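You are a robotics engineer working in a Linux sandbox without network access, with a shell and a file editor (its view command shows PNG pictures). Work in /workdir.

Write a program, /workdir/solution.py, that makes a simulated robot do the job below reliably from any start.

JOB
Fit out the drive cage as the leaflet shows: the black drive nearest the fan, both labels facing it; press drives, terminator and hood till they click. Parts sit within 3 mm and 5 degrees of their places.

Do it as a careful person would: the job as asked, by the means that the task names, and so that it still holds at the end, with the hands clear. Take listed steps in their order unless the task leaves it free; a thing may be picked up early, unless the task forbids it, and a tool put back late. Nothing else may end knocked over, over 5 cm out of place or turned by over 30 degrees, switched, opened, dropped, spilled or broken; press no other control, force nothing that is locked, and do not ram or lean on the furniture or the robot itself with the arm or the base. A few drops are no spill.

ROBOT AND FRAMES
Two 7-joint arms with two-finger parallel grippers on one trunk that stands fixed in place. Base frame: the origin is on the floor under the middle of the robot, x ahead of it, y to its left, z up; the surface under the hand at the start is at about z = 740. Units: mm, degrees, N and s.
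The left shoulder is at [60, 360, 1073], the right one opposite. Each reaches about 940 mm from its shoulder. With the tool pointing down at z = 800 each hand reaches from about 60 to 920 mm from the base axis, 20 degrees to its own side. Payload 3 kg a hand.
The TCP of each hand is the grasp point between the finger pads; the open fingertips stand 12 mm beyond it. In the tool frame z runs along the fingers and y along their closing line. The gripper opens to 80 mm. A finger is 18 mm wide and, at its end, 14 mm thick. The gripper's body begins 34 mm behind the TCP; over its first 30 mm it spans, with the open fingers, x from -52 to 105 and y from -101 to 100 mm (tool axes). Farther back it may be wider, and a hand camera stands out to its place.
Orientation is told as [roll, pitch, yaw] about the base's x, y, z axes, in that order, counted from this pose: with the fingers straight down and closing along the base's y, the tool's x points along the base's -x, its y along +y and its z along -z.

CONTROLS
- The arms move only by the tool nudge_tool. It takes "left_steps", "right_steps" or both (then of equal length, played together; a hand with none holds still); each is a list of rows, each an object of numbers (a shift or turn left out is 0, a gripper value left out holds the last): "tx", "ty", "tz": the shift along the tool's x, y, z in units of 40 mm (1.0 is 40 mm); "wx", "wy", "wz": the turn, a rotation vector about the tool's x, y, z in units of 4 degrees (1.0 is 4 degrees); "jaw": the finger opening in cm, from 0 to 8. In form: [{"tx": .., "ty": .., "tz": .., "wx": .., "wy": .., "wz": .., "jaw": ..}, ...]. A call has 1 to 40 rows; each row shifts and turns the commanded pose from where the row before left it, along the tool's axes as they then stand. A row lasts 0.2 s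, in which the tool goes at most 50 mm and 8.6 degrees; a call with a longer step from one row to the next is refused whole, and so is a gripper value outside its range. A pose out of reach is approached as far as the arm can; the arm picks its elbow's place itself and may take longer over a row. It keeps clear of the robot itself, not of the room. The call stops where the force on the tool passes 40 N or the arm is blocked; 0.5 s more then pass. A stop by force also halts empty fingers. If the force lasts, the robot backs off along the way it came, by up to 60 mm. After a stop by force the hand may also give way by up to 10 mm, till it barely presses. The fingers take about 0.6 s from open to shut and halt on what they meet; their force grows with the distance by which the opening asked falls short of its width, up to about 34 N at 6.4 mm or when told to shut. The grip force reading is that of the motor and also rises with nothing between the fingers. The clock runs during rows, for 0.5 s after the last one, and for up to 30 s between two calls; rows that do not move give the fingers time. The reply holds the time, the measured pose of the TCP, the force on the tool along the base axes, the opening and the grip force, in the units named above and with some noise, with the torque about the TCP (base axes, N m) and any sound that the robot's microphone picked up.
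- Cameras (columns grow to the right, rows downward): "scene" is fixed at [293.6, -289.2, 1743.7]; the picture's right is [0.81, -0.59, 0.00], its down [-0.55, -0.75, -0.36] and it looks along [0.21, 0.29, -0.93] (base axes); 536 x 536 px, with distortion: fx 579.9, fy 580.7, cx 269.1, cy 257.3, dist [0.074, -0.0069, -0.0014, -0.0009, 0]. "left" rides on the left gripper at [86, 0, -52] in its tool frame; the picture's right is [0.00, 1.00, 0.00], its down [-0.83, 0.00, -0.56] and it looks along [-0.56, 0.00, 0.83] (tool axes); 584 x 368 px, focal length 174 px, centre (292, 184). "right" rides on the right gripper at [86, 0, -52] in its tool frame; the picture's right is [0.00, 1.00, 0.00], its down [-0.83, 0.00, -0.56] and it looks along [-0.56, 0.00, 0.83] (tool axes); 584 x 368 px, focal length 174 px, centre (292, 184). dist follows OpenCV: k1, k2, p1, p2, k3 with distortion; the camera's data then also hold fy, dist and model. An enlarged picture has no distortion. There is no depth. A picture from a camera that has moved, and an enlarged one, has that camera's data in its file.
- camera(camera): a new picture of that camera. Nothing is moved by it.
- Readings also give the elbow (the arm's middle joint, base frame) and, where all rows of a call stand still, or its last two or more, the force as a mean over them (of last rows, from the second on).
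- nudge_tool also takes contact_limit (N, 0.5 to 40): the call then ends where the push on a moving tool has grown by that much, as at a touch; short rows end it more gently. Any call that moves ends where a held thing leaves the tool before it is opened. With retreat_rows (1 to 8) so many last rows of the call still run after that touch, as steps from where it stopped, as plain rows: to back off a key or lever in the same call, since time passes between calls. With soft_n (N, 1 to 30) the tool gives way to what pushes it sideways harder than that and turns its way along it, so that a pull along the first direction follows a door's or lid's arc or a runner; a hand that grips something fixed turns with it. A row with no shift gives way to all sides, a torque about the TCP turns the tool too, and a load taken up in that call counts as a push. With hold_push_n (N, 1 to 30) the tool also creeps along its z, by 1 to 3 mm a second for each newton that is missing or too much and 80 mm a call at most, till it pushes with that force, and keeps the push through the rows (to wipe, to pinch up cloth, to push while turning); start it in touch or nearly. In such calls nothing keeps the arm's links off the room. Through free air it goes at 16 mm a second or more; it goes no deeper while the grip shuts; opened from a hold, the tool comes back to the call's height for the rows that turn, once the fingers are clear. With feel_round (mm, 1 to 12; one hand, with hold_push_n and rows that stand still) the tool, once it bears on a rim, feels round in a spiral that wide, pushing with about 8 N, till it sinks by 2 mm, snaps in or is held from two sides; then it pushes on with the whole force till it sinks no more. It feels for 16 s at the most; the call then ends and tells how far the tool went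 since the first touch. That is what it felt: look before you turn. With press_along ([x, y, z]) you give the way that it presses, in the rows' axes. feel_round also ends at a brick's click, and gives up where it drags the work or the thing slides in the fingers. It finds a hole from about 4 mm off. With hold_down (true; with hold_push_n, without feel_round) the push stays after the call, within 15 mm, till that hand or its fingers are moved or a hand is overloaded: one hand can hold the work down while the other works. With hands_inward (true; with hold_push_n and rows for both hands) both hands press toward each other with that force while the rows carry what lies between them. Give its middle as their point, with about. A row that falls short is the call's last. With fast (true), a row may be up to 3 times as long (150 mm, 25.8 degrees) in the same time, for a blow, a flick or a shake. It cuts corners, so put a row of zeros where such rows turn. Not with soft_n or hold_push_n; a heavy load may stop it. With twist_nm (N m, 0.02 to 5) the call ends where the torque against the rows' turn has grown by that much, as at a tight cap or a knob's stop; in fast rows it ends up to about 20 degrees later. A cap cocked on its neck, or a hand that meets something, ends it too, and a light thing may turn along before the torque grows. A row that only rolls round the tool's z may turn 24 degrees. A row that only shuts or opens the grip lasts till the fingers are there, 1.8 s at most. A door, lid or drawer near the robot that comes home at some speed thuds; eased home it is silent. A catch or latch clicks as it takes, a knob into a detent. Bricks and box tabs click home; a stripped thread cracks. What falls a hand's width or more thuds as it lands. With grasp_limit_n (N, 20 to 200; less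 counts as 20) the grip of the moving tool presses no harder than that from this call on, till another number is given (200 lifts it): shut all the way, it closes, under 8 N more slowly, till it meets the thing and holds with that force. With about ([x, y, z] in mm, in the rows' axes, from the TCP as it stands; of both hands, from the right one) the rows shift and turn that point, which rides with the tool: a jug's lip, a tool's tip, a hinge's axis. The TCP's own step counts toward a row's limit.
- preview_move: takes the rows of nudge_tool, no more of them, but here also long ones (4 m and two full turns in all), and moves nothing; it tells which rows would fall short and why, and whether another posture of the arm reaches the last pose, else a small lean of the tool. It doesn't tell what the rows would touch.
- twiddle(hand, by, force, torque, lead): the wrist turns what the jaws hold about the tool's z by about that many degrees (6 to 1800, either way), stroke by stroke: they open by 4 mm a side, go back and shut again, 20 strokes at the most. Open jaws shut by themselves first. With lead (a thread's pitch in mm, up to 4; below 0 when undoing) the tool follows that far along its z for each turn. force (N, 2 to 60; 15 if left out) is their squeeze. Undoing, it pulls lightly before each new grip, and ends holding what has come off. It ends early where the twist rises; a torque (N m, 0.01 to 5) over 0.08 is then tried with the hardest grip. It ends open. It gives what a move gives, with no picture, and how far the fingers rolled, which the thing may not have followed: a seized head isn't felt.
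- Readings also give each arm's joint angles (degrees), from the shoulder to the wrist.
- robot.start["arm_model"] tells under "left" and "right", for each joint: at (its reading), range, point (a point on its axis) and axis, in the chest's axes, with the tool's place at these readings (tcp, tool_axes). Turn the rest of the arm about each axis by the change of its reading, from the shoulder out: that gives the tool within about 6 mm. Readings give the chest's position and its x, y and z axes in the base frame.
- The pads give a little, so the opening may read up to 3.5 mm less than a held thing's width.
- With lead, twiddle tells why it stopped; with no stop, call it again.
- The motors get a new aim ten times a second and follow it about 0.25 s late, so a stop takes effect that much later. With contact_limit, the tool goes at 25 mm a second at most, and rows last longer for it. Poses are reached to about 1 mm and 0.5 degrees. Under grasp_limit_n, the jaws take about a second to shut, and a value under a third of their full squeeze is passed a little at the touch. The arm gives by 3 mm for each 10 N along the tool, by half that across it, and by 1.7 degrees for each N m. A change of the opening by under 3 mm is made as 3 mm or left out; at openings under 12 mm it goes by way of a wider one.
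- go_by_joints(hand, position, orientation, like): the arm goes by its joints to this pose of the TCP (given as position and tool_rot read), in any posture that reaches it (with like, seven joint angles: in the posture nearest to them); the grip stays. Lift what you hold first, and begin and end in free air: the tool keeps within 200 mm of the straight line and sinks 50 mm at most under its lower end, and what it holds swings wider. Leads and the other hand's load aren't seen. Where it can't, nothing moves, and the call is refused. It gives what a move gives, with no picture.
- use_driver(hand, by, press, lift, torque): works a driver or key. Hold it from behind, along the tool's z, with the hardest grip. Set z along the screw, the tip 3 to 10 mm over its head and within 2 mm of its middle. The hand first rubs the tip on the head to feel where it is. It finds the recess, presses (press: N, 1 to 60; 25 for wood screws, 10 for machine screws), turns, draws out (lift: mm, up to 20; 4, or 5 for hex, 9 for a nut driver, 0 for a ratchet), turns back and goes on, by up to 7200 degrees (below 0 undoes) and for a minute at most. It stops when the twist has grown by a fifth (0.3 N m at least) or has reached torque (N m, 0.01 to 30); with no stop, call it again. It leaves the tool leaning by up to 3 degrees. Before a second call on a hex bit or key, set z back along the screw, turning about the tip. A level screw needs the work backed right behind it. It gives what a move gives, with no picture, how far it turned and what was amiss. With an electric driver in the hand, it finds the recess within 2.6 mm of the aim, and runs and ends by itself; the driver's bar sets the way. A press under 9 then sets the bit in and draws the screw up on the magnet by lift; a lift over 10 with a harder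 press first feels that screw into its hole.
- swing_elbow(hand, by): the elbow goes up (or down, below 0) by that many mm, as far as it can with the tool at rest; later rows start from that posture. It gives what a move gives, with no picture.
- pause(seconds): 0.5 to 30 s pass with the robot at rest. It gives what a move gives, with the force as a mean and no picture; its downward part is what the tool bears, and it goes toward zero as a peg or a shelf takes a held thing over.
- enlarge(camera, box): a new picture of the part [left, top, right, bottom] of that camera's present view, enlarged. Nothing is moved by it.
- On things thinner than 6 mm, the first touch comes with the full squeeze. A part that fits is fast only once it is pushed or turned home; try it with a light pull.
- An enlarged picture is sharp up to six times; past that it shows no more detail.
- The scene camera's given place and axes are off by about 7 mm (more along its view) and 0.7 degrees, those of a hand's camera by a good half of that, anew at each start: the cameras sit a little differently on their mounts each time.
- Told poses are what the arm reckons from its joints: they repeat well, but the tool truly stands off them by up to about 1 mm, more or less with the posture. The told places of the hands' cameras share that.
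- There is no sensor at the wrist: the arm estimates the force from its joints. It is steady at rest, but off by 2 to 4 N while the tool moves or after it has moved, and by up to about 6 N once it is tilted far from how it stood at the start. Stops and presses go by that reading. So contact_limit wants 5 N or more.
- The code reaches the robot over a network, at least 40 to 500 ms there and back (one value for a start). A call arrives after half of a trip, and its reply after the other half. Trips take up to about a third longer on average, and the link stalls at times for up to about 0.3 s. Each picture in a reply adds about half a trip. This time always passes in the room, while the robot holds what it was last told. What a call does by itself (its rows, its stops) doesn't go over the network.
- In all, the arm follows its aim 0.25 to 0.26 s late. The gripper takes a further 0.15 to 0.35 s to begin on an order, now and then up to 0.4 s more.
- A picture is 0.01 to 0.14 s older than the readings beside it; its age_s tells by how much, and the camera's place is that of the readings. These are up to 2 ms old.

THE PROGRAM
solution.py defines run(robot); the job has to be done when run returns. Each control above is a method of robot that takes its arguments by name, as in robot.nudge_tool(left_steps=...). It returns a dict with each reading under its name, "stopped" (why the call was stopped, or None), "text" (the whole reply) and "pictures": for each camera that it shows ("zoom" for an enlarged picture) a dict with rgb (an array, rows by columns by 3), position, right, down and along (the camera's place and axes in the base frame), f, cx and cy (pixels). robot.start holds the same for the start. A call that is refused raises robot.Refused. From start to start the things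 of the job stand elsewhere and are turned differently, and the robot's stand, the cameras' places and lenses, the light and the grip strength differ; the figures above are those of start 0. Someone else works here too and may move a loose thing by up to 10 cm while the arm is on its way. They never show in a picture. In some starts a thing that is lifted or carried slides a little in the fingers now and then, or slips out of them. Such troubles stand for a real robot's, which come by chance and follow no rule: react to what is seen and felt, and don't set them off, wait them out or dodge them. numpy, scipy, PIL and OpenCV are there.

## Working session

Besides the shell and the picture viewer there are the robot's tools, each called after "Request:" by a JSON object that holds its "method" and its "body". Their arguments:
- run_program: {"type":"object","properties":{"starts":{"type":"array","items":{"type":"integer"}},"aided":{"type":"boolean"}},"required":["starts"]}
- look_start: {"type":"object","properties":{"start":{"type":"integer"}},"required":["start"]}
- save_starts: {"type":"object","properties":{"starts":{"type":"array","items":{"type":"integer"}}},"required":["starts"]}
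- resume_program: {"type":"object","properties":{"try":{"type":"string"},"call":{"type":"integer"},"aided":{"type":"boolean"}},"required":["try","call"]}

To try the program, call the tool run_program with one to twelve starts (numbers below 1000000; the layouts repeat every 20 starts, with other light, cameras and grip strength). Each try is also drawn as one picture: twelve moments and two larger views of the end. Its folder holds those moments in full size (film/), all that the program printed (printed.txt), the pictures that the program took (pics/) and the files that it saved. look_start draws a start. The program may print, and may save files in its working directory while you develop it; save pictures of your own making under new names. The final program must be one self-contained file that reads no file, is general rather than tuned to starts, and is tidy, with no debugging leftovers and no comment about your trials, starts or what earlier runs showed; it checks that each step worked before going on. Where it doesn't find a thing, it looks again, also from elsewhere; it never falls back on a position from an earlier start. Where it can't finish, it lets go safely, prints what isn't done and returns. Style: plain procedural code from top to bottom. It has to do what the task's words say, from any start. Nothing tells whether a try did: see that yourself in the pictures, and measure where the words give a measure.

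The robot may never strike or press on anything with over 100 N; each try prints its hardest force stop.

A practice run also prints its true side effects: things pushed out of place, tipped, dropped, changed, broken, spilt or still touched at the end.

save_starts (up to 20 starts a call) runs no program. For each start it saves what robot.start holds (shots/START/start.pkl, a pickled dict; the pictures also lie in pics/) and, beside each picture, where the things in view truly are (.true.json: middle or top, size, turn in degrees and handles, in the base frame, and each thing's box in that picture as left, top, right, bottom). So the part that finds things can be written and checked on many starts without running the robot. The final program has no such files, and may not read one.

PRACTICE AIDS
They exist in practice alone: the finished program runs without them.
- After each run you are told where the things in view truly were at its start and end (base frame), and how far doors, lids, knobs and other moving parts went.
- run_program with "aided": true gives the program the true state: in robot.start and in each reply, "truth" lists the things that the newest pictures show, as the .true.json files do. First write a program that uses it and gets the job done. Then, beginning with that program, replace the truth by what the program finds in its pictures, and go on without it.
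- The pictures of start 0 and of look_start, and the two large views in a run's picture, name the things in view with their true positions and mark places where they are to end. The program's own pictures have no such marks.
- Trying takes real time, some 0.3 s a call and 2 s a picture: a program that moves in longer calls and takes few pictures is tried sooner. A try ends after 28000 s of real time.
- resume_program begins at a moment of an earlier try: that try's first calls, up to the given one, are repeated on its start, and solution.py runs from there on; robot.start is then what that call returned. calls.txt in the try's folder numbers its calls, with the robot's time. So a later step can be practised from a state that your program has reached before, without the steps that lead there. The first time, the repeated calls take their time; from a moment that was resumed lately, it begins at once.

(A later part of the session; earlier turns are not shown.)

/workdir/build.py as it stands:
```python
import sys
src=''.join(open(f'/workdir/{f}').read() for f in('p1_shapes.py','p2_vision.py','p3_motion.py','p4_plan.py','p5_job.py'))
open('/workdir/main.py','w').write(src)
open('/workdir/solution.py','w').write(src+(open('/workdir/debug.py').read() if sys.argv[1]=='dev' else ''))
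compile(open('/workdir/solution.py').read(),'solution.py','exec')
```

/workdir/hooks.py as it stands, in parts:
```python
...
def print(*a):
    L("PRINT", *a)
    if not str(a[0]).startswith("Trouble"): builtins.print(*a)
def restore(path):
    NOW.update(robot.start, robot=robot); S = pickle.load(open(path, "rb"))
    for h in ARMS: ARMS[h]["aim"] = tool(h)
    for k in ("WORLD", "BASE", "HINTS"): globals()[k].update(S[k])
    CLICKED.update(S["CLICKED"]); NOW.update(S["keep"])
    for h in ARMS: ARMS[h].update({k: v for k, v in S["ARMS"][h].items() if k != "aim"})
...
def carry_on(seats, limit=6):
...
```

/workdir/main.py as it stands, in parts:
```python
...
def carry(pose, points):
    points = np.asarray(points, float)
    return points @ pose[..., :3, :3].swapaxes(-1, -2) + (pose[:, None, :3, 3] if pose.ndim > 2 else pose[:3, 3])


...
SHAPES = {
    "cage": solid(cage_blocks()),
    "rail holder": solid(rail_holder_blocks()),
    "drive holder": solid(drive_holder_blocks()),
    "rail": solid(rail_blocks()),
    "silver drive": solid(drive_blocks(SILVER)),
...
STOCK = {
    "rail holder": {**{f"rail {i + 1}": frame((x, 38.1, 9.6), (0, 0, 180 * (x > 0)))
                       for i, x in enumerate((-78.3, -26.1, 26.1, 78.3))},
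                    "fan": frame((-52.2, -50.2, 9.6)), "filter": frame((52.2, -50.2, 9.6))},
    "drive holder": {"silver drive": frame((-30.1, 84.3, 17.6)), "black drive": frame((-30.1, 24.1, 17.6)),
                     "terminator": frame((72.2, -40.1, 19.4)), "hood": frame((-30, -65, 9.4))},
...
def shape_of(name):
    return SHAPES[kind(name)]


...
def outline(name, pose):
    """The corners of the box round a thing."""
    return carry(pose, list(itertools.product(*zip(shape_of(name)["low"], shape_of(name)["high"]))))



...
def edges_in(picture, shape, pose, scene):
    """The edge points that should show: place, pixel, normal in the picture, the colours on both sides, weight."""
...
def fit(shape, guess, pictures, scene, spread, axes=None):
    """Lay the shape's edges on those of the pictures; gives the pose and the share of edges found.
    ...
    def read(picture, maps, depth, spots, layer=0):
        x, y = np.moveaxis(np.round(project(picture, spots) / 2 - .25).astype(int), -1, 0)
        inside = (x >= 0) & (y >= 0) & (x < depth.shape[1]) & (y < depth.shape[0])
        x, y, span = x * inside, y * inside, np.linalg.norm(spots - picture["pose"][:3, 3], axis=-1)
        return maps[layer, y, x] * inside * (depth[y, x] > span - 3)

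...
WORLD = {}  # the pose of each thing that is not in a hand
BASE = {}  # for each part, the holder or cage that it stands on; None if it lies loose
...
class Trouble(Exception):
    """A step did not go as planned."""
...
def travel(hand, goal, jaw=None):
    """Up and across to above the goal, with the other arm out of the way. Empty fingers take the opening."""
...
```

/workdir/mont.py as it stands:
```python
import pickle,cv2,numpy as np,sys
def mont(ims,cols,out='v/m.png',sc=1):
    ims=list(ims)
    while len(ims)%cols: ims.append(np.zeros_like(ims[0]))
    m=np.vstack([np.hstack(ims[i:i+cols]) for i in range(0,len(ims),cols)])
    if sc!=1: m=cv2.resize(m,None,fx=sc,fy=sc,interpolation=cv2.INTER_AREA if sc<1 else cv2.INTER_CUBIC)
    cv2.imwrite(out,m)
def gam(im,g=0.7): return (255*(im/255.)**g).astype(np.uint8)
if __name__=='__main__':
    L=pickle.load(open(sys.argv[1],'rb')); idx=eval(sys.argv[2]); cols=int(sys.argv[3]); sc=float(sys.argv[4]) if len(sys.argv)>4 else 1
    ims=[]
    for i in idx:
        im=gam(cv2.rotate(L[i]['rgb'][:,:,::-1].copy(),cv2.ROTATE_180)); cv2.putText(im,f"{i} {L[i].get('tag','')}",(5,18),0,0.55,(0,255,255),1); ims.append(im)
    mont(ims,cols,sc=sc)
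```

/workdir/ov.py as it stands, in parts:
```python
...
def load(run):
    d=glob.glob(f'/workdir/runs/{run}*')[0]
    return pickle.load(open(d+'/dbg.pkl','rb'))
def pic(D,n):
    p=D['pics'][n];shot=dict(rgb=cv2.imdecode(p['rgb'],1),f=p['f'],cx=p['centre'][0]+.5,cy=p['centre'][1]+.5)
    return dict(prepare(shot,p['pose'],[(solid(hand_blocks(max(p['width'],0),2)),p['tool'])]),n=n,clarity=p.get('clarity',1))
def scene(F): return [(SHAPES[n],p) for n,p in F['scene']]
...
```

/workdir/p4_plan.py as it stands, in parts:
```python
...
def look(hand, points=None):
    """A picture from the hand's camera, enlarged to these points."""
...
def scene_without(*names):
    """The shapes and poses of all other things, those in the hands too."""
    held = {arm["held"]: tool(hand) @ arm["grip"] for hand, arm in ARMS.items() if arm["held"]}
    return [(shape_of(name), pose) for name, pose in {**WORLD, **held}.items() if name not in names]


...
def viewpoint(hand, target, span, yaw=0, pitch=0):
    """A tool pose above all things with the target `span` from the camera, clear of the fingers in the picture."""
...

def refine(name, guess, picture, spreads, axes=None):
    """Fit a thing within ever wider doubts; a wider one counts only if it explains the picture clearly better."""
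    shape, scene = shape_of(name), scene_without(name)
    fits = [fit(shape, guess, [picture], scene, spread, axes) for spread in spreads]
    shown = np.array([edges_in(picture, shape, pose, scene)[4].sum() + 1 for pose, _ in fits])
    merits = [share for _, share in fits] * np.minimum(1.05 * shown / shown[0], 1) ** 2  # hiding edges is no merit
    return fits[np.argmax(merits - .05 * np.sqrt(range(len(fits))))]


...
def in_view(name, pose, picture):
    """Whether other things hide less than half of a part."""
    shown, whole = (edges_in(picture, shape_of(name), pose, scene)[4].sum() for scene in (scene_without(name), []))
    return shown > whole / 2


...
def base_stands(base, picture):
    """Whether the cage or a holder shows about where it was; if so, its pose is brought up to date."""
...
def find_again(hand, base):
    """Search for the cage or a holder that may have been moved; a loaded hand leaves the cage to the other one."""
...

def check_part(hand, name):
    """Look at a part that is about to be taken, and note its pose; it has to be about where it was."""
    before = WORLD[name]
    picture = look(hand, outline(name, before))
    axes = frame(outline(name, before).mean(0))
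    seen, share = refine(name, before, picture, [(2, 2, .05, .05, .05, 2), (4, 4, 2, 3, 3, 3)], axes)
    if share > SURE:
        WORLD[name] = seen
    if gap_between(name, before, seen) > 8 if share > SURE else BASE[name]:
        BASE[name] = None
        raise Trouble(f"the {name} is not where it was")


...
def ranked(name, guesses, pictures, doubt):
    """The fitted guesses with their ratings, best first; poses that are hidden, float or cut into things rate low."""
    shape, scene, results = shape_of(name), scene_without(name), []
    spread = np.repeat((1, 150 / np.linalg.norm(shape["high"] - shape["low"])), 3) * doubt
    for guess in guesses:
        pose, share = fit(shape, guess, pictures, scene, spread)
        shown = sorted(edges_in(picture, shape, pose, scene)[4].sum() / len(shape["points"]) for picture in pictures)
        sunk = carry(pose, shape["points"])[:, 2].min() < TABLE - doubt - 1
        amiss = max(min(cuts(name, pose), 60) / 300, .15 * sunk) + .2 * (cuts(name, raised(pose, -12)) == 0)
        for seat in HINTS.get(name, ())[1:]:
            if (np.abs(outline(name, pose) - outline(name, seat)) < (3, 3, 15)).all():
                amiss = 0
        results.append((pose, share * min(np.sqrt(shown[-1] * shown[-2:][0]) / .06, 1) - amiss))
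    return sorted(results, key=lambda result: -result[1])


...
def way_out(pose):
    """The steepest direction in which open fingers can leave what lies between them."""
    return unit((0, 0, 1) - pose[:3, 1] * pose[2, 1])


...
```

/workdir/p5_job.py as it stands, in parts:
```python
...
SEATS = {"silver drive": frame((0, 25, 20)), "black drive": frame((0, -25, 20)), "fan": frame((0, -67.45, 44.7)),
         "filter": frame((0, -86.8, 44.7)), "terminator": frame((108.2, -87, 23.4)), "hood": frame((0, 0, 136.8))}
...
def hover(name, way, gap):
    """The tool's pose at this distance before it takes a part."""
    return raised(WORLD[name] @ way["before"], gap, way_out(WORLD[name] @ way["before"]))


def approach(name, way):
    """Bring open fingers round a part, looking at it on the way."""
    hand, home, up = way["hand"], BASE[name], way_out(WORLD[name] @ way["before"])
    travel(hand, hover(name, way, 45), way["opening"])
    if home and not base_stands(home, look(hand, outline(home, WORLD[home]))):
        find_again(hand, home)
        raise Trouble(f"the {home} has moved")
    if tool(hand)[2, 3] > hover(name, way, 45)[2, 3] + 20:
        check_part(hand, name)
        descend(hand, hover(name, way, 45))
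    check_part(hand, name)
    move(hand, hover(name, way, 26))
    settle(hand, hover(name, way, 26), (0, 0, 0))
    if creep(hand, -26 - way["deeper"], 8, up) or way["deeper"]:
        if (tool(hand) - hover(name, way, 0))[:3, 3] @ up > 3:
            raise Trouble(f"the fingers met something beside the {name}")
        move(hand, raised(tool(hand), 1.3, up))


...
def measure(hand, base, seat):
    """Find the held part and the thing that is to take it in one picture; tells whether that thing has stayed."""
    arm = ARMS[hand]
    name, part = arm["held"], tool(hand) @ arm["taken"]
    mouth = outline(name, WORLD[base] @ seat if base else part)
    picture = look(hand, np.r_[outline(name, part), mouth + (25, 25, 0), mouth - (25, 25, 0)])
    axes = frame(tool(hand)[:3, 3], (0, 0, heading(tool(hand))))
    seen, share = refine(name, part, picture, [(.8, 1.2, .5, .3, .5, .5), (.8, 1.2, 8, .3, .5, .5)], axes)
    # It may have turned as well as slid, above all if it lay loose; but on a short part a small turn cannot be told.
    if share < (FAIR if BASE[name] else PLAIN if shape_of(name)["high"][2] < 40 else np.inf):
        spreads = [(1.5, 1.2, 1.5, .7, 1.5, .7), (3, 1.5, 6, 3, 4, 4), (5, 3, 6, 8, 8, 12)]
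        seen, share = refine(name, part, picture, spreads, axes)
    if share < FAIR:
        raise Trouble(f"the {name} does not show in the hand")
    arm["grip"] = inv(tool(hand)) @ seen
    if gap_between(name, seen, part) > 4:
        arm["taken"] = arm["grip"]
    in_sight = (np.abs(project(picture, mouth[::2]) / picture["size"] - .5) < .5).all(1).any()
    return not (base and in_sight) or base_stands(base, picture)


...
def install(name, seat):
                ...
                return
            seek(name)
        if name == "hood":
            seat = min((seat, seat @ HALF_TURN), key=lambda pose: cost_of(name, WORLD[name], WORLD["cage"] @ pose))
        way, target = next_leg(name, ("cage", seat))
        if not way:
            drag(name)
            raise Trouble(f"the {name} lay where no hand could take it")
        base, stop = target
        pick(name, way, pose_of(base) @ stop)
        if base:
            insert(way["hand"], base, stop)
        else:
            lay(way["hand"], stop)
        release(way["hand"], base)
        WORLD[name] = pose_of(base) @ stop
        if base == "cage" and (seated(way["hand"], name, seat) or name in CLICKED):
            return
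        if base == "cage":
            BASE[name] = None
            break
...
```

```bash
cd /workdir && grep -A200 REBUILT runs/057_start220/log.txt | grep -v "fit#\|bear\|jaws\|TOUCH\|way_up\|inspect" | sed 's/array//g; s/  */ /g' | cut -c1-250 | head -70
```

```text
[ 52 431] REBUILT at 52
[ 52 431] install =========== black drive
[ 52 431] seek black drive
[ 56 438] ranked -> (8, [(0.53, 'err [38.05 59.79 42.69] tilt 7/90 at [ 551. '), (0.46, 'err [198.34 46.42 48.92] tilt 9/90 at [ 71'), (0.39, 'err [-26.2 -9.89 46.44] tilt 6/90 at [ 48'), (0.36, 'err [47.03 60.19 39.48] tilt 2/90 at [ 560. ')])
[ 62 451] ranked -> (3, [(0.6, 'err [-0.47 1.31 4.67] tilt 95/90 at [ 513.'), (0.17, 'err [41.98 62.99 39.7 ] tilt 4/90 at [ 555. '), (0.04, 'err [-0.61 4.79 -2.36] tilt 85/90 at [ 512.')])
[ 62 451] ranked -> (6, [(0.99, 'err [-1.03 -1.14 -1.14] tilt 90/90 at [ 512.'), (0.6, 'err [-7.73 -0.68 -1.03] tilt 90/90 at [ 505.'), (0.58, 'err [-7.63 -0.7 -1. ] tilt 90/90 at [ 505.'), (0.52, 'err [-0.31 -0.2 1.24] tilt 92/90 at [ 513.')])
[ 62 451] seek -> err [-1.03 -1.14 -1.14] tilt 90/90 at [ 512. -238. 779.] zrow [ 0.57 0.82 -0.01]
[ 62 451] next_leg -> ('', 'right', 'cost', 18.9, 'w', 26, 'skew', ([12.81, 0. , 9.57]), 'lean', [55, 2], 'to', None, ([ 762.65, -564.98, 790.8 , -0.95, -90. , 0. ]), 'tool on part', ([ 46.49, -0.05, 143.46, 180. , 87.64, 180. ]))
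[ 75 512] pick -> ('right', 'w', 26.7, 'F', [6.8, 1.4, 3.3], ([ 43.95, -0.05, 145.45, 180. , 87.63, 180. ]), 'sag', 0, [9, 8, -7, 157, 76, 46, -56])
[ 77 517] measure -> err [ 0.55 -1.2 -0.78] tilt 65/65 at [ 670. -564. 948.] zrow [ 0.9 -0. 0.43]
[ 82 532] lower -> (np.float64(51.6), [1.3, 0.2, -2.2])
[ 85 536] seek black drive
[ 87 539] ranked -> (9, [(0.86, 'err [-25.79 96.83 33.57] tilt 8/90 at [ 61'), (0.78, 'err [ 0.51 4.2 30.32] tilt 4/90 at [ 643. '), (0.76, 'err [-13.32 4.36 31.14] tilt 3/90 at [ 62'), (0.74, 'err [-12.73 3.92 30.83] tilt 4/90 at [ 62')])
[ 94 553] ranked -> (3, [(0.18, 'err [-28.15 91.94 36.64] tilt 10/90 at [ 6'), (-0.12, 'err [ 2.73 143.16 217.53] tilt 89/90 at [ 6'), (-0.2, 'err [-49.26 137.36 248.64] tilt 101/90 at [ ')])
[ 94 553] ranked -> (6, [(0.18, 'err [-28.29 91.95 36.69] tilt 10/90 at [ 6'), (0.16, 'err [-27.79 93.18 40.31] tilt 8/90 at [ 61'), (0.01, 'err [-24.65 89.79 40.84] tilt 90/90 at [ 6'), (0.0, 'err [-29.18 90.06 40.7 ] tilt 90/90 at [ 6')])
[ 98 568] ranked -> (19, [(0.93, 'err [-0.58 -0.64 -0.96] tilt 90/90 at [ 641.'), (0.65, 'err [-1.11 -9.03 -0.56] tilt 89/90 at [ 641.'), (0.38, 'err [52.8 -1.25 -0.41] tilt 89/90 at [ 695.'), (0.36, 'err [55.65 -1.37 -0.57] tilt 91/90 at [ 698.')])
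[105 593] ranked -> (3, [(0.93, 'err [-0.43 -0.71 -1.23] tilt 90/90 at [ 642.'), (0.93, 'err [-0.43 -0.71 -1.22] tilt 90/90 at [ 642.'), (0.28, 'err [ 3.28 -20.69 6. ] tilt 90/90 at [ 6')])
[105 593] ranked -> (6, [(0.93, 'err [-0.42 -0.71 -1.23] tilt 90/90 at [ 642.'), (0.77, 'err [-7.4 -0.58 -1.16] tilt 90/90 at [ 635.'), (0.75, 'err [-0.38 -0.69 -1.22] tilt 90/90 at [ 642.'), (0.73, 'err [-7.39 -0.58 -1.2 ] tilt 90/90 at [ 635.')])
[105 593] seek -> err [-0.42 -0.71 -1.23] tilt 90/90 at [ 642. -562. 790.] zrow [1. 0. 0.]
[105 593] next_leg -> ('', 'right', 'cost', 16.9, 'w', 26, 'skew', ([ 0.39, 0. , -0. ]), 'lean', [25, 65], 'to', 'drive holder', ([-30.1, 24.1, 17.6, 0. , 0. , 0. ]), 'tool on part', ([44.49, 0. , 76.75, 0. , 64.56, 0. ]))
[117 622] pick -> ('right', 'w', 25.8, 'F', [2.2, 0.9, -5.0], ([42.89, 0. , 74.78, 0. , 64.6 , 0. ]), 'sag', 0, [-31, 23, 14, 129, 24, 5, -42])
[119 629] measure -> err [-0.85 -0.87 -0.52] tilt 1/1 at [ 598. -334. 1004.] zrow [0.01 0. 1. ]
[123 640] measure -> err [-0.94 -1.31 -0.3 ] tilt 0/0 at [ 600. -332. 872.] zrow [ 0. -0. 1.]
[128 643] measure -> err [-0.85 -1.37 -0.28] tilt 0/0 at [ 596. -329. 872.] zrow [0. 0. 1.]
[129 645] align -> (([-0.15, 0.25, 43.47, 0.12, -0.05, -0.26]), 'sag', 1, [-27, 29, 9, 118, 60, 74, 34])
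[130 647] sink -> 31.3
[132 649] measure -> err [ 0.09 -0.84 -0.35] tilt 0/0 at [ 594. -329. 871.] zrow [0. 0. 1.]
[136 652] measure -> err [-0.67 -1.04 0.02] tilt 0/0 at [ 594. -325. 872.] zrow [-0. 0. 1.]
[139 654] measure -> err [ 0.06 -1.27 0.03] tilt 0/0 at [ 595. -321. 871.] zrow [-0. 0. 1.]
[142 656] measure -> err [-0.34 -1.31 -0.2 ] tilt 0/0 at [ 595. -316. 872.] zrow [-0. 0.01 1. ]
[147 660] measure -> err [-0.55 -0.96 -0.27] tilt 0/0 at [ 594. -313. 871.] zrow [-0. -0. 1.]
[152 664] measure -> err [-0.46 -1.18 -0.2 ] tilt 0/0 at [ 593. -308. 872.] zrow [0. 0. 1.]
[156 668] TROUBLE in align the black drive could not be lined up
[156 668] TROUBLE in insert the black drive could not be lined up
[156 668] TROUBLE in install the black drive could not be lined up
[156 668] PRINT Trouble: the black drive could not be lined up.
[156 668] put_back right
[161 688] lower -> (np.float64(0.0), [3.1, 0.1, -1.9])
[164 692] install =========== black drive
[164 692] seek black drive
[167 696] ranked -> (9, [(0.85, 'err [-0.88 -0.5 -2.03] tilt 90/90 at [ 641.'), (0.55, 'err [ 5.78 151.6 37.32] tilt 8/90 at [ 64'), (0.47, 'err [ 2.09 136.96 31.69] tilt 10/90 at [ 6'), (0.46, 'err [ 3.19 151.21 38.2 ] tilt 7/90 at [ 64')])
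[173 709] ranked -> (3, [(0.85, 'err [-1.12 -0.62 -0.51] tilt 90/90 at [ 641.'), (0.85, 'err [-1.13 -0.62 -0.51] tilt 90/90 at [ 641.'), (0.09, 'err [ -6.42 -24.48 7.19] tilt 88/90 at [ 6')])
[173 709] ranked -> (6, [(0.85, 'err [-1.12 -0.62 -0.51] tilt 90/90 at [ 641.'), (0.7, 'err [-8.18 -0.47 -0.49] tilt 90/90 at [ 634.'), (0.67, 'err [-1.12 -0.69 -0.67] tilt 90/90 at [ 641.'), (0.65, 'err [-8.15 -0.47 -0.61] tilt 90/90 at [ 634.')])
[173 709] seek -> err [-1.12 -0.62 -0.51] tilt 90/90 at [ 641. -566. 790.] zrow [ 1. -0. 0.01]
[173 709] next_leg -> ('', 'right', 'cost', 15.9, 'w', 26, 'skew', ([ 4.01, -0. , 0. ]), 'lean', [29, 60], 'to', 'drive holder', ([-30.1, 24.1, 17.6, 0. , 0. , 0. ]), 'tool on part', ([42.51, 0.05, 71.84, 0. , 60.48, 0. ]))
[185 739] pick -> ('right', 'w', 25.8, 'F', [1.2, 0.8, -5.5], ([39.67, 0.05, 73.54, 0. , 61.27, 0. ]), 'sag', -9, [-28, 24, 12, 130, 27, -3, -43])
[187 746] measure -> err [ 0.43 -1.28 -0.71] tilt 1/1 at [ 588. -305. 1002.] zrow [0.02 0. 1. ]
[187 746] discover drive holder
[189 752] best_match -> ('set', 6, ([657.41, -67.83, 741.49, 0.33, -0.26, -24.06]), 0.33)
[191 755] best_match -> ('set', 6, ([ 543.29, 49.81, 739.51, -0.16, 0.02, -172.28]), 0.28)
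[193 760] best_match -> ('set', 6, ([ 734.81, -192.31, 745.84, -0.13, -0.66, 50.27]), 0.49)
[196 764] best_match -> ('set', 6, ([721.03, -75.49, 741.51, 0.01, 0.11, 68.83]), 0.31)
[196 764] TROUBLE in discover the drive holder was not found
[196 764] TROUBLE in align the drive holder was not found
[196 764] TROUBLE in insert the drive holder was not found
[196 764] TROUBLE in install the drive holder was not found
[196 764] PRINT Trouble: the drive holder was not found.
[196 764] put_back right
[201 782] lower -> (np.float64(2.1), [3.0, -1.2, -1.8])
[204 786] install =========== black drive
[204 786] seek black drive
[207 790] ranked -> (9, [(0.9, 'err [-0.82 -0.7 -2.32] tilt 90/90 at [ 642.'), (0.66, 'err [-45.03 110.89 35.27] tilt 9/90 at [ 59'), (0.54, 'err [ 5.04 161.01 39.06] tilt 7/90 at [ 64'), (0.49, 'err [ 2.55 145.45 49.48] tilt 10/90 at [ 6')])
[214 805] ranked -> (3, [(0.9, 'err [-1.04 -0.63 -0.7 ] tilt 90/90 at [ 642.'), (0.9, 'err [-1.04 -0.63 -0.71] tilt 90/90 at [ 642.'), (-0.01, 'err [-14.07 -37.43 42.14] tilt 82/90 at [ 6')])
[214 805] ranked -> (6, [(0.9, 'err [-1.04 -0.63 -0.71] tilt 90/90 at [ 642.'), (0.75, 'err [-7.98 -0.18 -0.67] tilt 90/90 at [ 635.'), (0.73, 'err [-0.97 -0.65 -0.78] tilt 90/90 at [ 642.'), (0.71, 'err [-7.96 -0.15 -0.73] tilt 90/90 at [ 635.')])
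[214 805] seek -> err [-1.04 -0.63 -0.71] tilt 90/90 at [ 642. -576. 790.] zrow [ 1. -0. 0.]
[214 805] next_leg -> ('', 'right', 'cost', 16.1, 'w', 26, 'skew', ([ 0.49, 0. , -0. ]), 'lean', [32, 58], 'to', 'drive holder', ([-30.1, 24.1, 17.6, 0. , 0. , 0. ]), 'tool on part', ([44.37, -0.05, 67.66, 0. , 57.7 , 0. ]))
[228 836] pick -> ('right', 'w', 25.8, 'F', [0.0, -1.3, -4.1], ([40.18, -0.05, 68.5 , 0. , 57.72, 0. ]), 'sag', -7, [-35, 26, 21, 125, 54, -2, -69])
[230 843] measure -> err [-0.44 0.52 -0.49] tilt 1/1 at [ 588. -305. 1003.] zrow [0.02 0. 1. ]
[230 843] discover drive holder
[232 849] best_match -> ('set', 6, ([655.68, -65.78, 740.66, 0.12, -0.54, -25.76]), 0.35)
```

View /workdir/runs/057_start220/film.png

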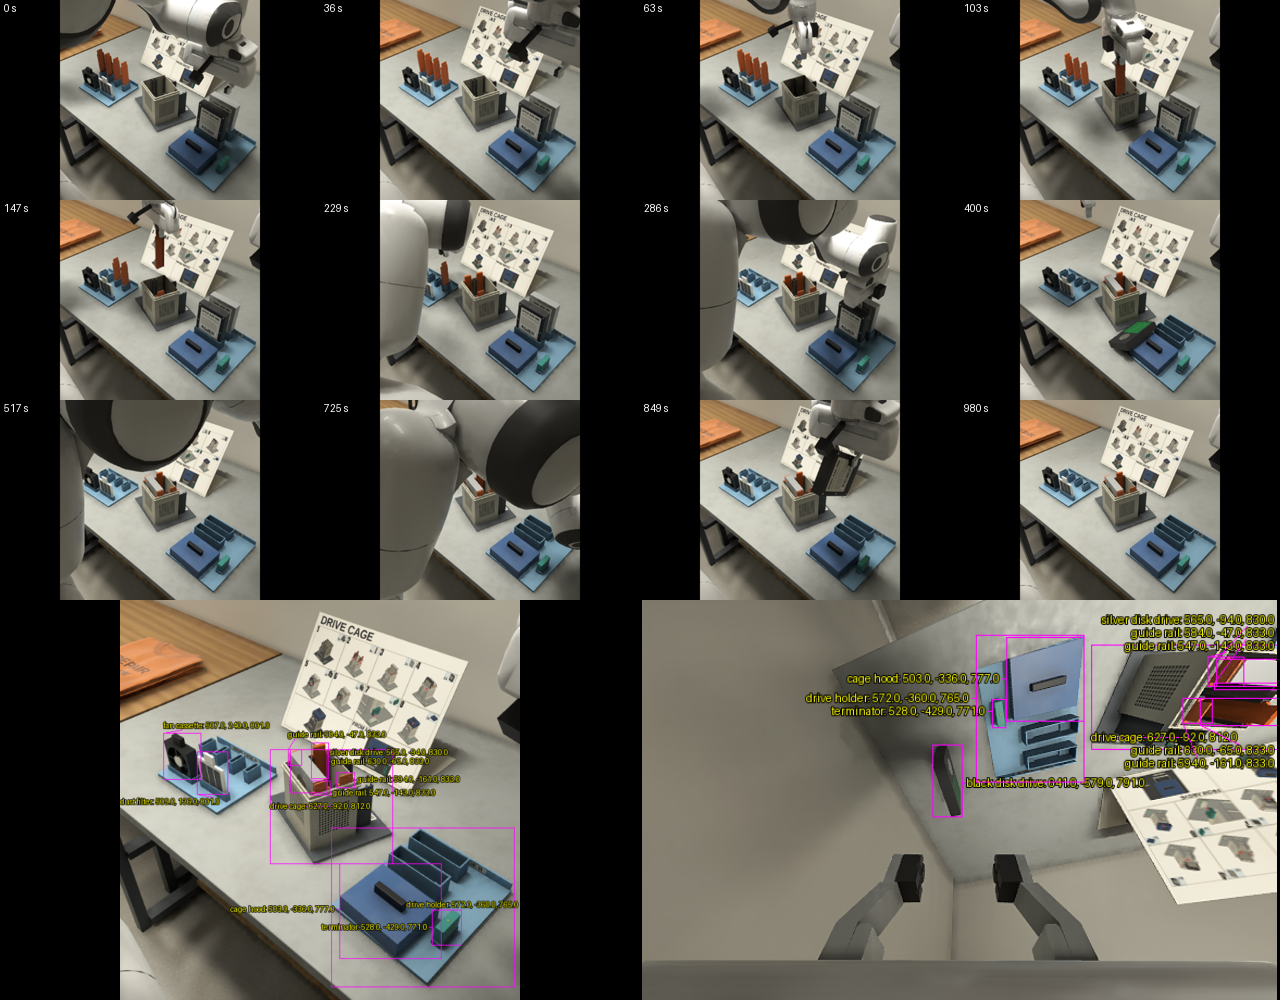

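```bash
cd /workdir && awk -F'[][ ]+' '$2>=119 && $2<=156' runs/057_start220/log.txt | grep "base_st" | sed 's/array//g; s/  */ /g' | cut -c1-200; I=$(awk -F'[][ ]+' '$2>=119 && $2<=139' runs/057_start220/log.txt | grep "base_st" | sed 's/.*fit#\([0-9]*\).*/\1/' | head -4| tr '\n' ','); python3 ov.py 057 "[$I]" 2 1.1
```

```text
[119 629] fit#38 base_stands drive holder pic41 f=203 share=0.73 d= [-0.48 2.35 -0. -0. -0.01 -0.17]
[123 640] fit#44 base_stands drive holder pic42 f=174 share=0.83 d= [-1.88 -3.9 0.12 -0.03 -0.03 0.43]
[128 643] fit#50 base_stands drive holder pic43 f=174 share=0.92 d= [-0.4 -2.95 -0.21 -0.1 0. 0.26]
[132 649] fit#56 base_stands drive holder pic44 f=174 share=0.71 d= [-3.37 2.32 -0.02 0.02 -0.03 3.04]
[136 652] fit#62 base_stands drive holder pic45 f=174 share=0.54 d= [-3.29 1.27 0.01 0.01 0. 0.15]
[139 654] fit#68 base_stands drive holder pic46 f=174 share=0.63 d= [-3.97 -0.1 0.13 0.06 0.05 1.24]
[142 656] fit#74 base_stands drive holder pic47 f=174 share=0.61 d= [-2.73 0.9 -0.18 0.01 -0.02 2.59]
[147 660] fit#80 base_stands drive holder pic48 f=174 share=0.67 d= [-3.19 -0.84 -0.06 0.01 -0.03 2.86]
[152 664] fit#86 base_stands drive holder pic49 f=174 share=0.72 d= [-3.78 -2.47 -0.16 0.01 0. 0.6 ]
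```

View /workdir/v/m.png

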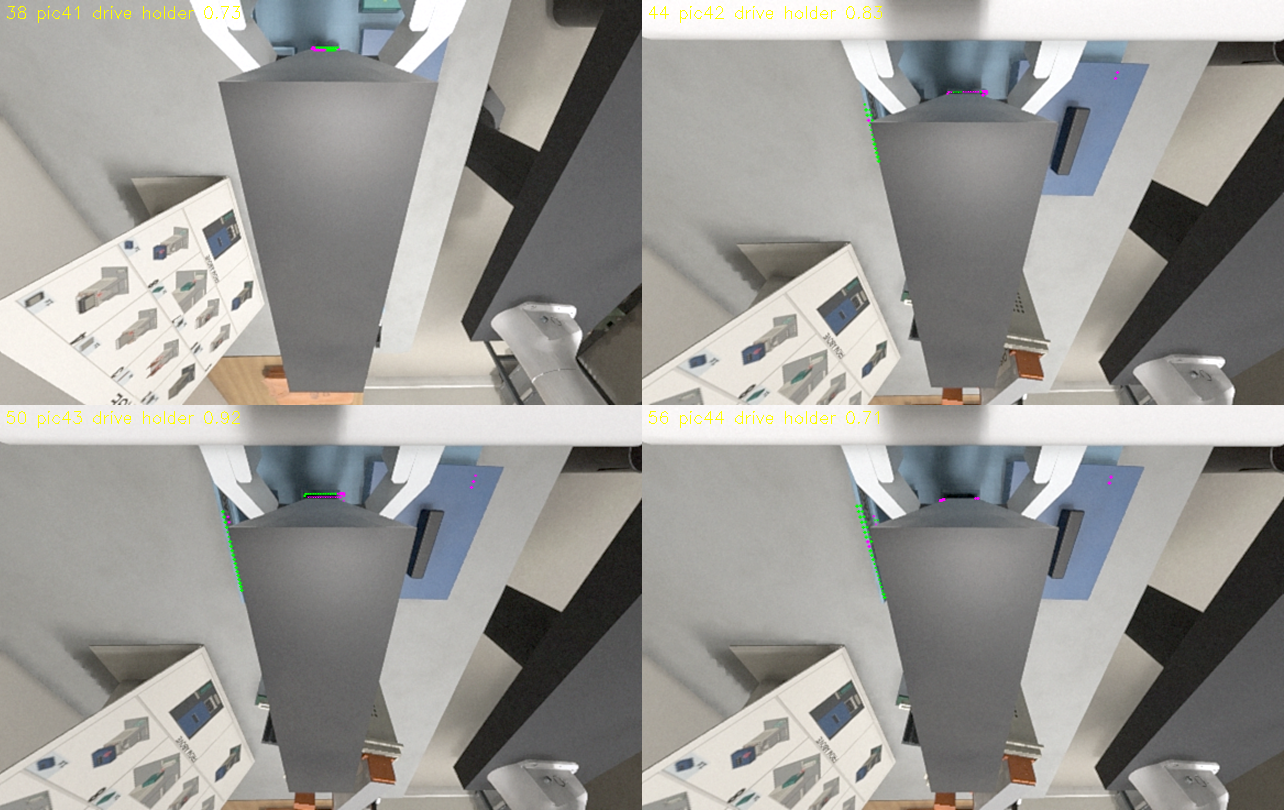

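```bash
cd /workdir && cat > vw.py <<'E'
from ov import *
import re,collections
def conditioning(P,shape,pose,scn):
    pts,px,n,_,w=edges_in(P,shape,pose,scn)
    return w.sum()
for d in sys.argv[1:]:
    D=pickle.load(open(d+'/dbg.pkl','rb'));out=collections.defaultdict(list)
    prev=None
    for F in D['fits']:
        if F['who']=='base_stands' and prev and prev['who']=='measure' and prev['pics']==F['pics']:
            out[F['name'][:5]+'/'+prev['name'][:5]].append(int(conditioning(pic(D,F['pics'][0]),SHAPES[F['name']],F['guess'],scene(F))))
        prev=F
    print(d[5:],{k:(min(v),max(v)) for k,v in out.items()})
E
OMP_NUM_THREADS=1 python3 vw.py runs/057* runs/055* runs/052* runs/049_start24[0-7] 2>&1 | cut -c1-330
```

```text
057_start220 {'drive/black': (0, 54)}
055_start264 {'rail /rail': (204, 289), 'cage/rail': (336, 467)}
052_start261 {'drive/termi': (56, 65), 'cage/termi': (169, 317), 'cage/hood': (97, 99)}
049_start240 {'cage/rail': (411, 527), 'cage/silve': (279, 288), 'cage/black': (245, 260), 'cage/fan': (219, 241), 'cage/filte': (230, 232), 'rail /termi': (182, 247), 'cage/termi': (195, 333), 'cage/hood': (83, 99)}
049_start241 {'cage/rail': (463, 564), 'cage/silve': (271, 274), 'cage/black': (222, 239), 'cage/fan': (259, 262), 'cage/filte': (257, 267), 'cage/termi': (185, 337), 'cage/hood': (124, 140)}
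049_start242 {'cage/rail': (423, 587), 'cage/silve': (263, 270), 'cage/black': (219, 226), 'cage/fan': (240, 240), 'cage/filte': (257, 276), 'cage/termi': (191, 326), 'cage/hood': (91, 102)}
049_start243 {'cage/rail': (346, 540), 'cage/silve': (304, 312), 'cage/black': (278, 285), 'cage/fan': (98, 324), 'cage/filte': (243, 250), 'rail /termi': (305, 658), 'cage/termi': (202, 328), 'cage/hood': (130, 147)}
049_start244 {'cage/rail': (354, 567), 'cage/silve': (272, 287), 'cage/black': (234, 248), 'cage/fan': (231, 237), 'cage/filte': (246, 251), 'cage/termi': (205, 319), 'cage/hood': (123, 124)}
049_start245 {'cage/rail': (312, 494), 'cage/silve': (265, 266), 'cage/black': (224, 231), 'cage/fan': (309, 321), 'cage/filte': (275, 283), 'cage/termi': (195, 333), 'cage/hood': (68, 97)}
049_start246 {'cage/rail': (303, 586), 'cage/silve': (262, 265), 'cage/black': (212, 222), 'cage/fan': (230, 397), 'cage/filte': (259, 267), 'cage/termi': (172, 334), 'cage/hood': (87, 98)}
049_start247 {'cage/rail': (376, 534), 'cage/silve': (273, 279), 'cage/black': (237, 243), 'cage/fan': (260, 277), 'cage/filte': (262, 269), 'cage/termi': (190, 330), 'cage/hood': (148, 151)}
```

```bash
cd /workdir && python3 - <<'E'
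def sub(f,old,new):
    s=open(f).read(); assert s.count(old)==1,(f,old,s.count(old)); open(f,'w').write(s.replace(old,new))
sub('p4_plan.py','''def refine(name, guess, picture, spreads, axes=None):
    """Fit a thing within ever wider doubts; a wider one counts only if it explains the picture clearly better."""
    shape, scene = shape_of(name), scene_without(name)
    fits = [fit(shape, guess, [picture], scene, spread, axes) for spread in spreads]
    shown = np.array([edges_in(picture, shape, pose, scene)[4].sum() + 1 for pose, _ in fits])
''','''def showing(name, pose, picture):
    """About how many edge points of a thing at this pose should show in the picture."""
    return edges_in(picture, shape_of(name), pose, scene_without(name))[4].sum()


def refine(name, guess, picture, spreads, axes=None):
    """Fit a thing within ever wider doubts; a wider one counts only if it explains the picture clearly better."""
    fits = [fit(shape_of(name), guess, [picture], scene_without(name), spread, axes) for spread in spreads]
    shown = np.array([showing(name, pose, picture) + 1 for pose, _ in fits])
''')
sub('p4_plan.py','''    shown, whole = (edges_in(picture, shape_of(name), pose, scene)[4].sum() for scene in (scene_without(name), []))
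    return shown > whole / 2
''','''    return showing(name, pose, picture) > edges_in(picture, shape_of(name), pose, [])[4].sum() / 2
''')
sub('p4_plan.py','''        shown = sorted(edges_in(picture, shape, pose, scene)[4].sum() / len(shape["points"]) for picture in pictures)
''','''        shown = sorted(showing(name, pose, picture) / len(shape["points"]) for picture in pictures)
''')
sub('p4_plan.py','''def check_part(hand, name):
''','''def check_holder(hand, holder):
    """Look at a holder and note its pose; it has to be about where it was."""
    if not base_stands(holder, look(hand, outline(holder, WORLD[holder]))):
        find_again(hand, holder)
        raise Trouble(f"the {holder} has moved")


def check_part(hand, name):
''')
sub('p5_job.py','''    hand, home, up = way["hand"], BASE[name], way_out(WORLD[name] @ way["before"])
    travel(hand, hover(name, way, 45), way["opening"])
    if home and not base_stands(home, look(hand, outline(home, WORLD[home]))):
        find_again(hand, home)
        raise Trouble(f"the {home} has moved")
''','''    hand, up = way["hand"], way_out(WORLD[name] @ way["before"])
    travel(hand, hover(name, way, 45), way["opening"])
    if BASE[name]:
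        check_holder(hand, BASE[name])
''')
sub('p5_job.py','''    return not (base and in_sight) or base_stands(base, picture)
''','''    hidden = base in STOCK and showing(base, WORLD[base], picture) < 100
    return not (base and in_sight) or hidden or base_stands(base, picture)
''')
sub('p5_job.py','''        base, stop = target
''','''        base, stop = target
        if base in STOCK and not BASE[name]:  # once in the hand, the part may hide the holder
            travel(way["hand"], viewpoint(way["hand"], carry(WORLD[base], (0, 0, 70)), 300), 80)
            check_holder(way["hand"], base)
''')
E
ls runs/057_start220/state_*; cat > RESUME <<'E'
restore("/workdir/runs/057_start220/state_105.pkl")
carry_on({"black drive": SEATS["black drive"]}, 3)
E
python3 build.py dev; sed -n '300,308p' runs/057_start220/calls.txt
```

```text
runs/057_start220/state_105.pkl
runs/057_start220/state_164.pkl
runs/057_start220/state_173.pkl
runs/057_start220/state_204.pkl
runs/057_start220/state_214.pkl
runs/057_start220/state_247.pkl
runs/057_start220/state_257.pkl
runs/057_start220/state_52.pkl
runs/057_start220/state_62.pkl
300 582.9 s enlarge
301 586.7 s nudge_tool
302 587.8 s go_by_joints
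303 587.9 s enlarge
304 593.2 s nudge_tool
305 593.2 s enlarge
306 602.2 s nudge_tool
307 602.3 s enlarge
308 603.2 s nudge_tool
```

Request:
{"method": "resume_program", "body": {"try": "057_start220", "call": 305, "aided": true}}

```text
start 220: the program ran to its end; ended at 733 s after 71 calls; force stops 0; side effects: none; picture: runs/058_start220/film.png
truly, at the start (base frame, mm): drive cage middle [627.0, -92.0, 812.0], turned 69.0 degrees; guide rail middle [594.0, 268.0, 823.0], turned 91.0 degrees; guide rail middle [595.0, 216.0, 823.0], turned 91.0 degrees; guide rail middle [596.0, 164.0, 823.0], turned -89.0 degrees; guide rail middle [597.0, 112.0, 823.0], turned -89.0 degrees; fan cassette middle [507.0, 240.0, 801.0], turned -89.0 degrees; dust filter middle [509.0, 136.0, 801.0], turned -89.0 degrees; silver disk drive middle [658.0, -334.0, 828.0], turned -93.0 degrees; black disk drive middle [598.0, -331.0, 828.0], turned -93.0 degrees; terminator middle [528.0, -429.0, 771.0], turned -93.0 degrees; cage hood middle [508.0, -326.0, 777.0], turned -93.0 degrees; drive holder middle [572.0, -359.0, 765.0], turned -93.0 degrees; rail holder middle [558.0, 189.0, 762.0], turned -89.0 degrees
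truly, at the end (base frame, mm): drive cage middle [627.0, -92.0, 812.0], turned 69.0 degrees; guide rail middle [547.0, -143.0, 833.0], turned -111.0 degrees; guide rail middle [630.0, -65.0, 833.0], turned 69.0 degrees; guide rail middle [584.0, -47.0, 833.0], turned 69.0 degrees; guide rail middle [593.0, -161.0, 833.0], turned -111.0 degrees; fan cassette middle [507.0, 240.0, 801.0], turned -89.0 degrees; dust filter middle [509.0, 136.0, 801.0], turned -89.0 degrees; silver disk drive middle [565.0, -94.0, 830.0], turned 69.0 degrees; black disk drive middle [612.0, -112.0, 830.0], turned 69.0 degrees; terminator middle [527.0, -429.0, 771.0], turned -93.0 degrees; cage hood middle [502.0, -336.0, 777.0], turned -95.0 degrees; drive holder middle [572.0, -360.0, 765.0], turned -93.0 degrees
left []
real s 318 pics 14 clicks 1
```

```bash
cd /workdir && mv RESUME RESUME.old; echo '["rail 1","rail 2","rail 3","fan","filter","terminator","hood"]' > ONLY; echo '[str(rng.choice(["rail 1","rail 2","rail 3"])), str(rng.choice(["fan","filter"])), str(rng.choice(["terminator","hood"]))]' > DROPS; python3 build.py dev
```

```text
(no output)
```

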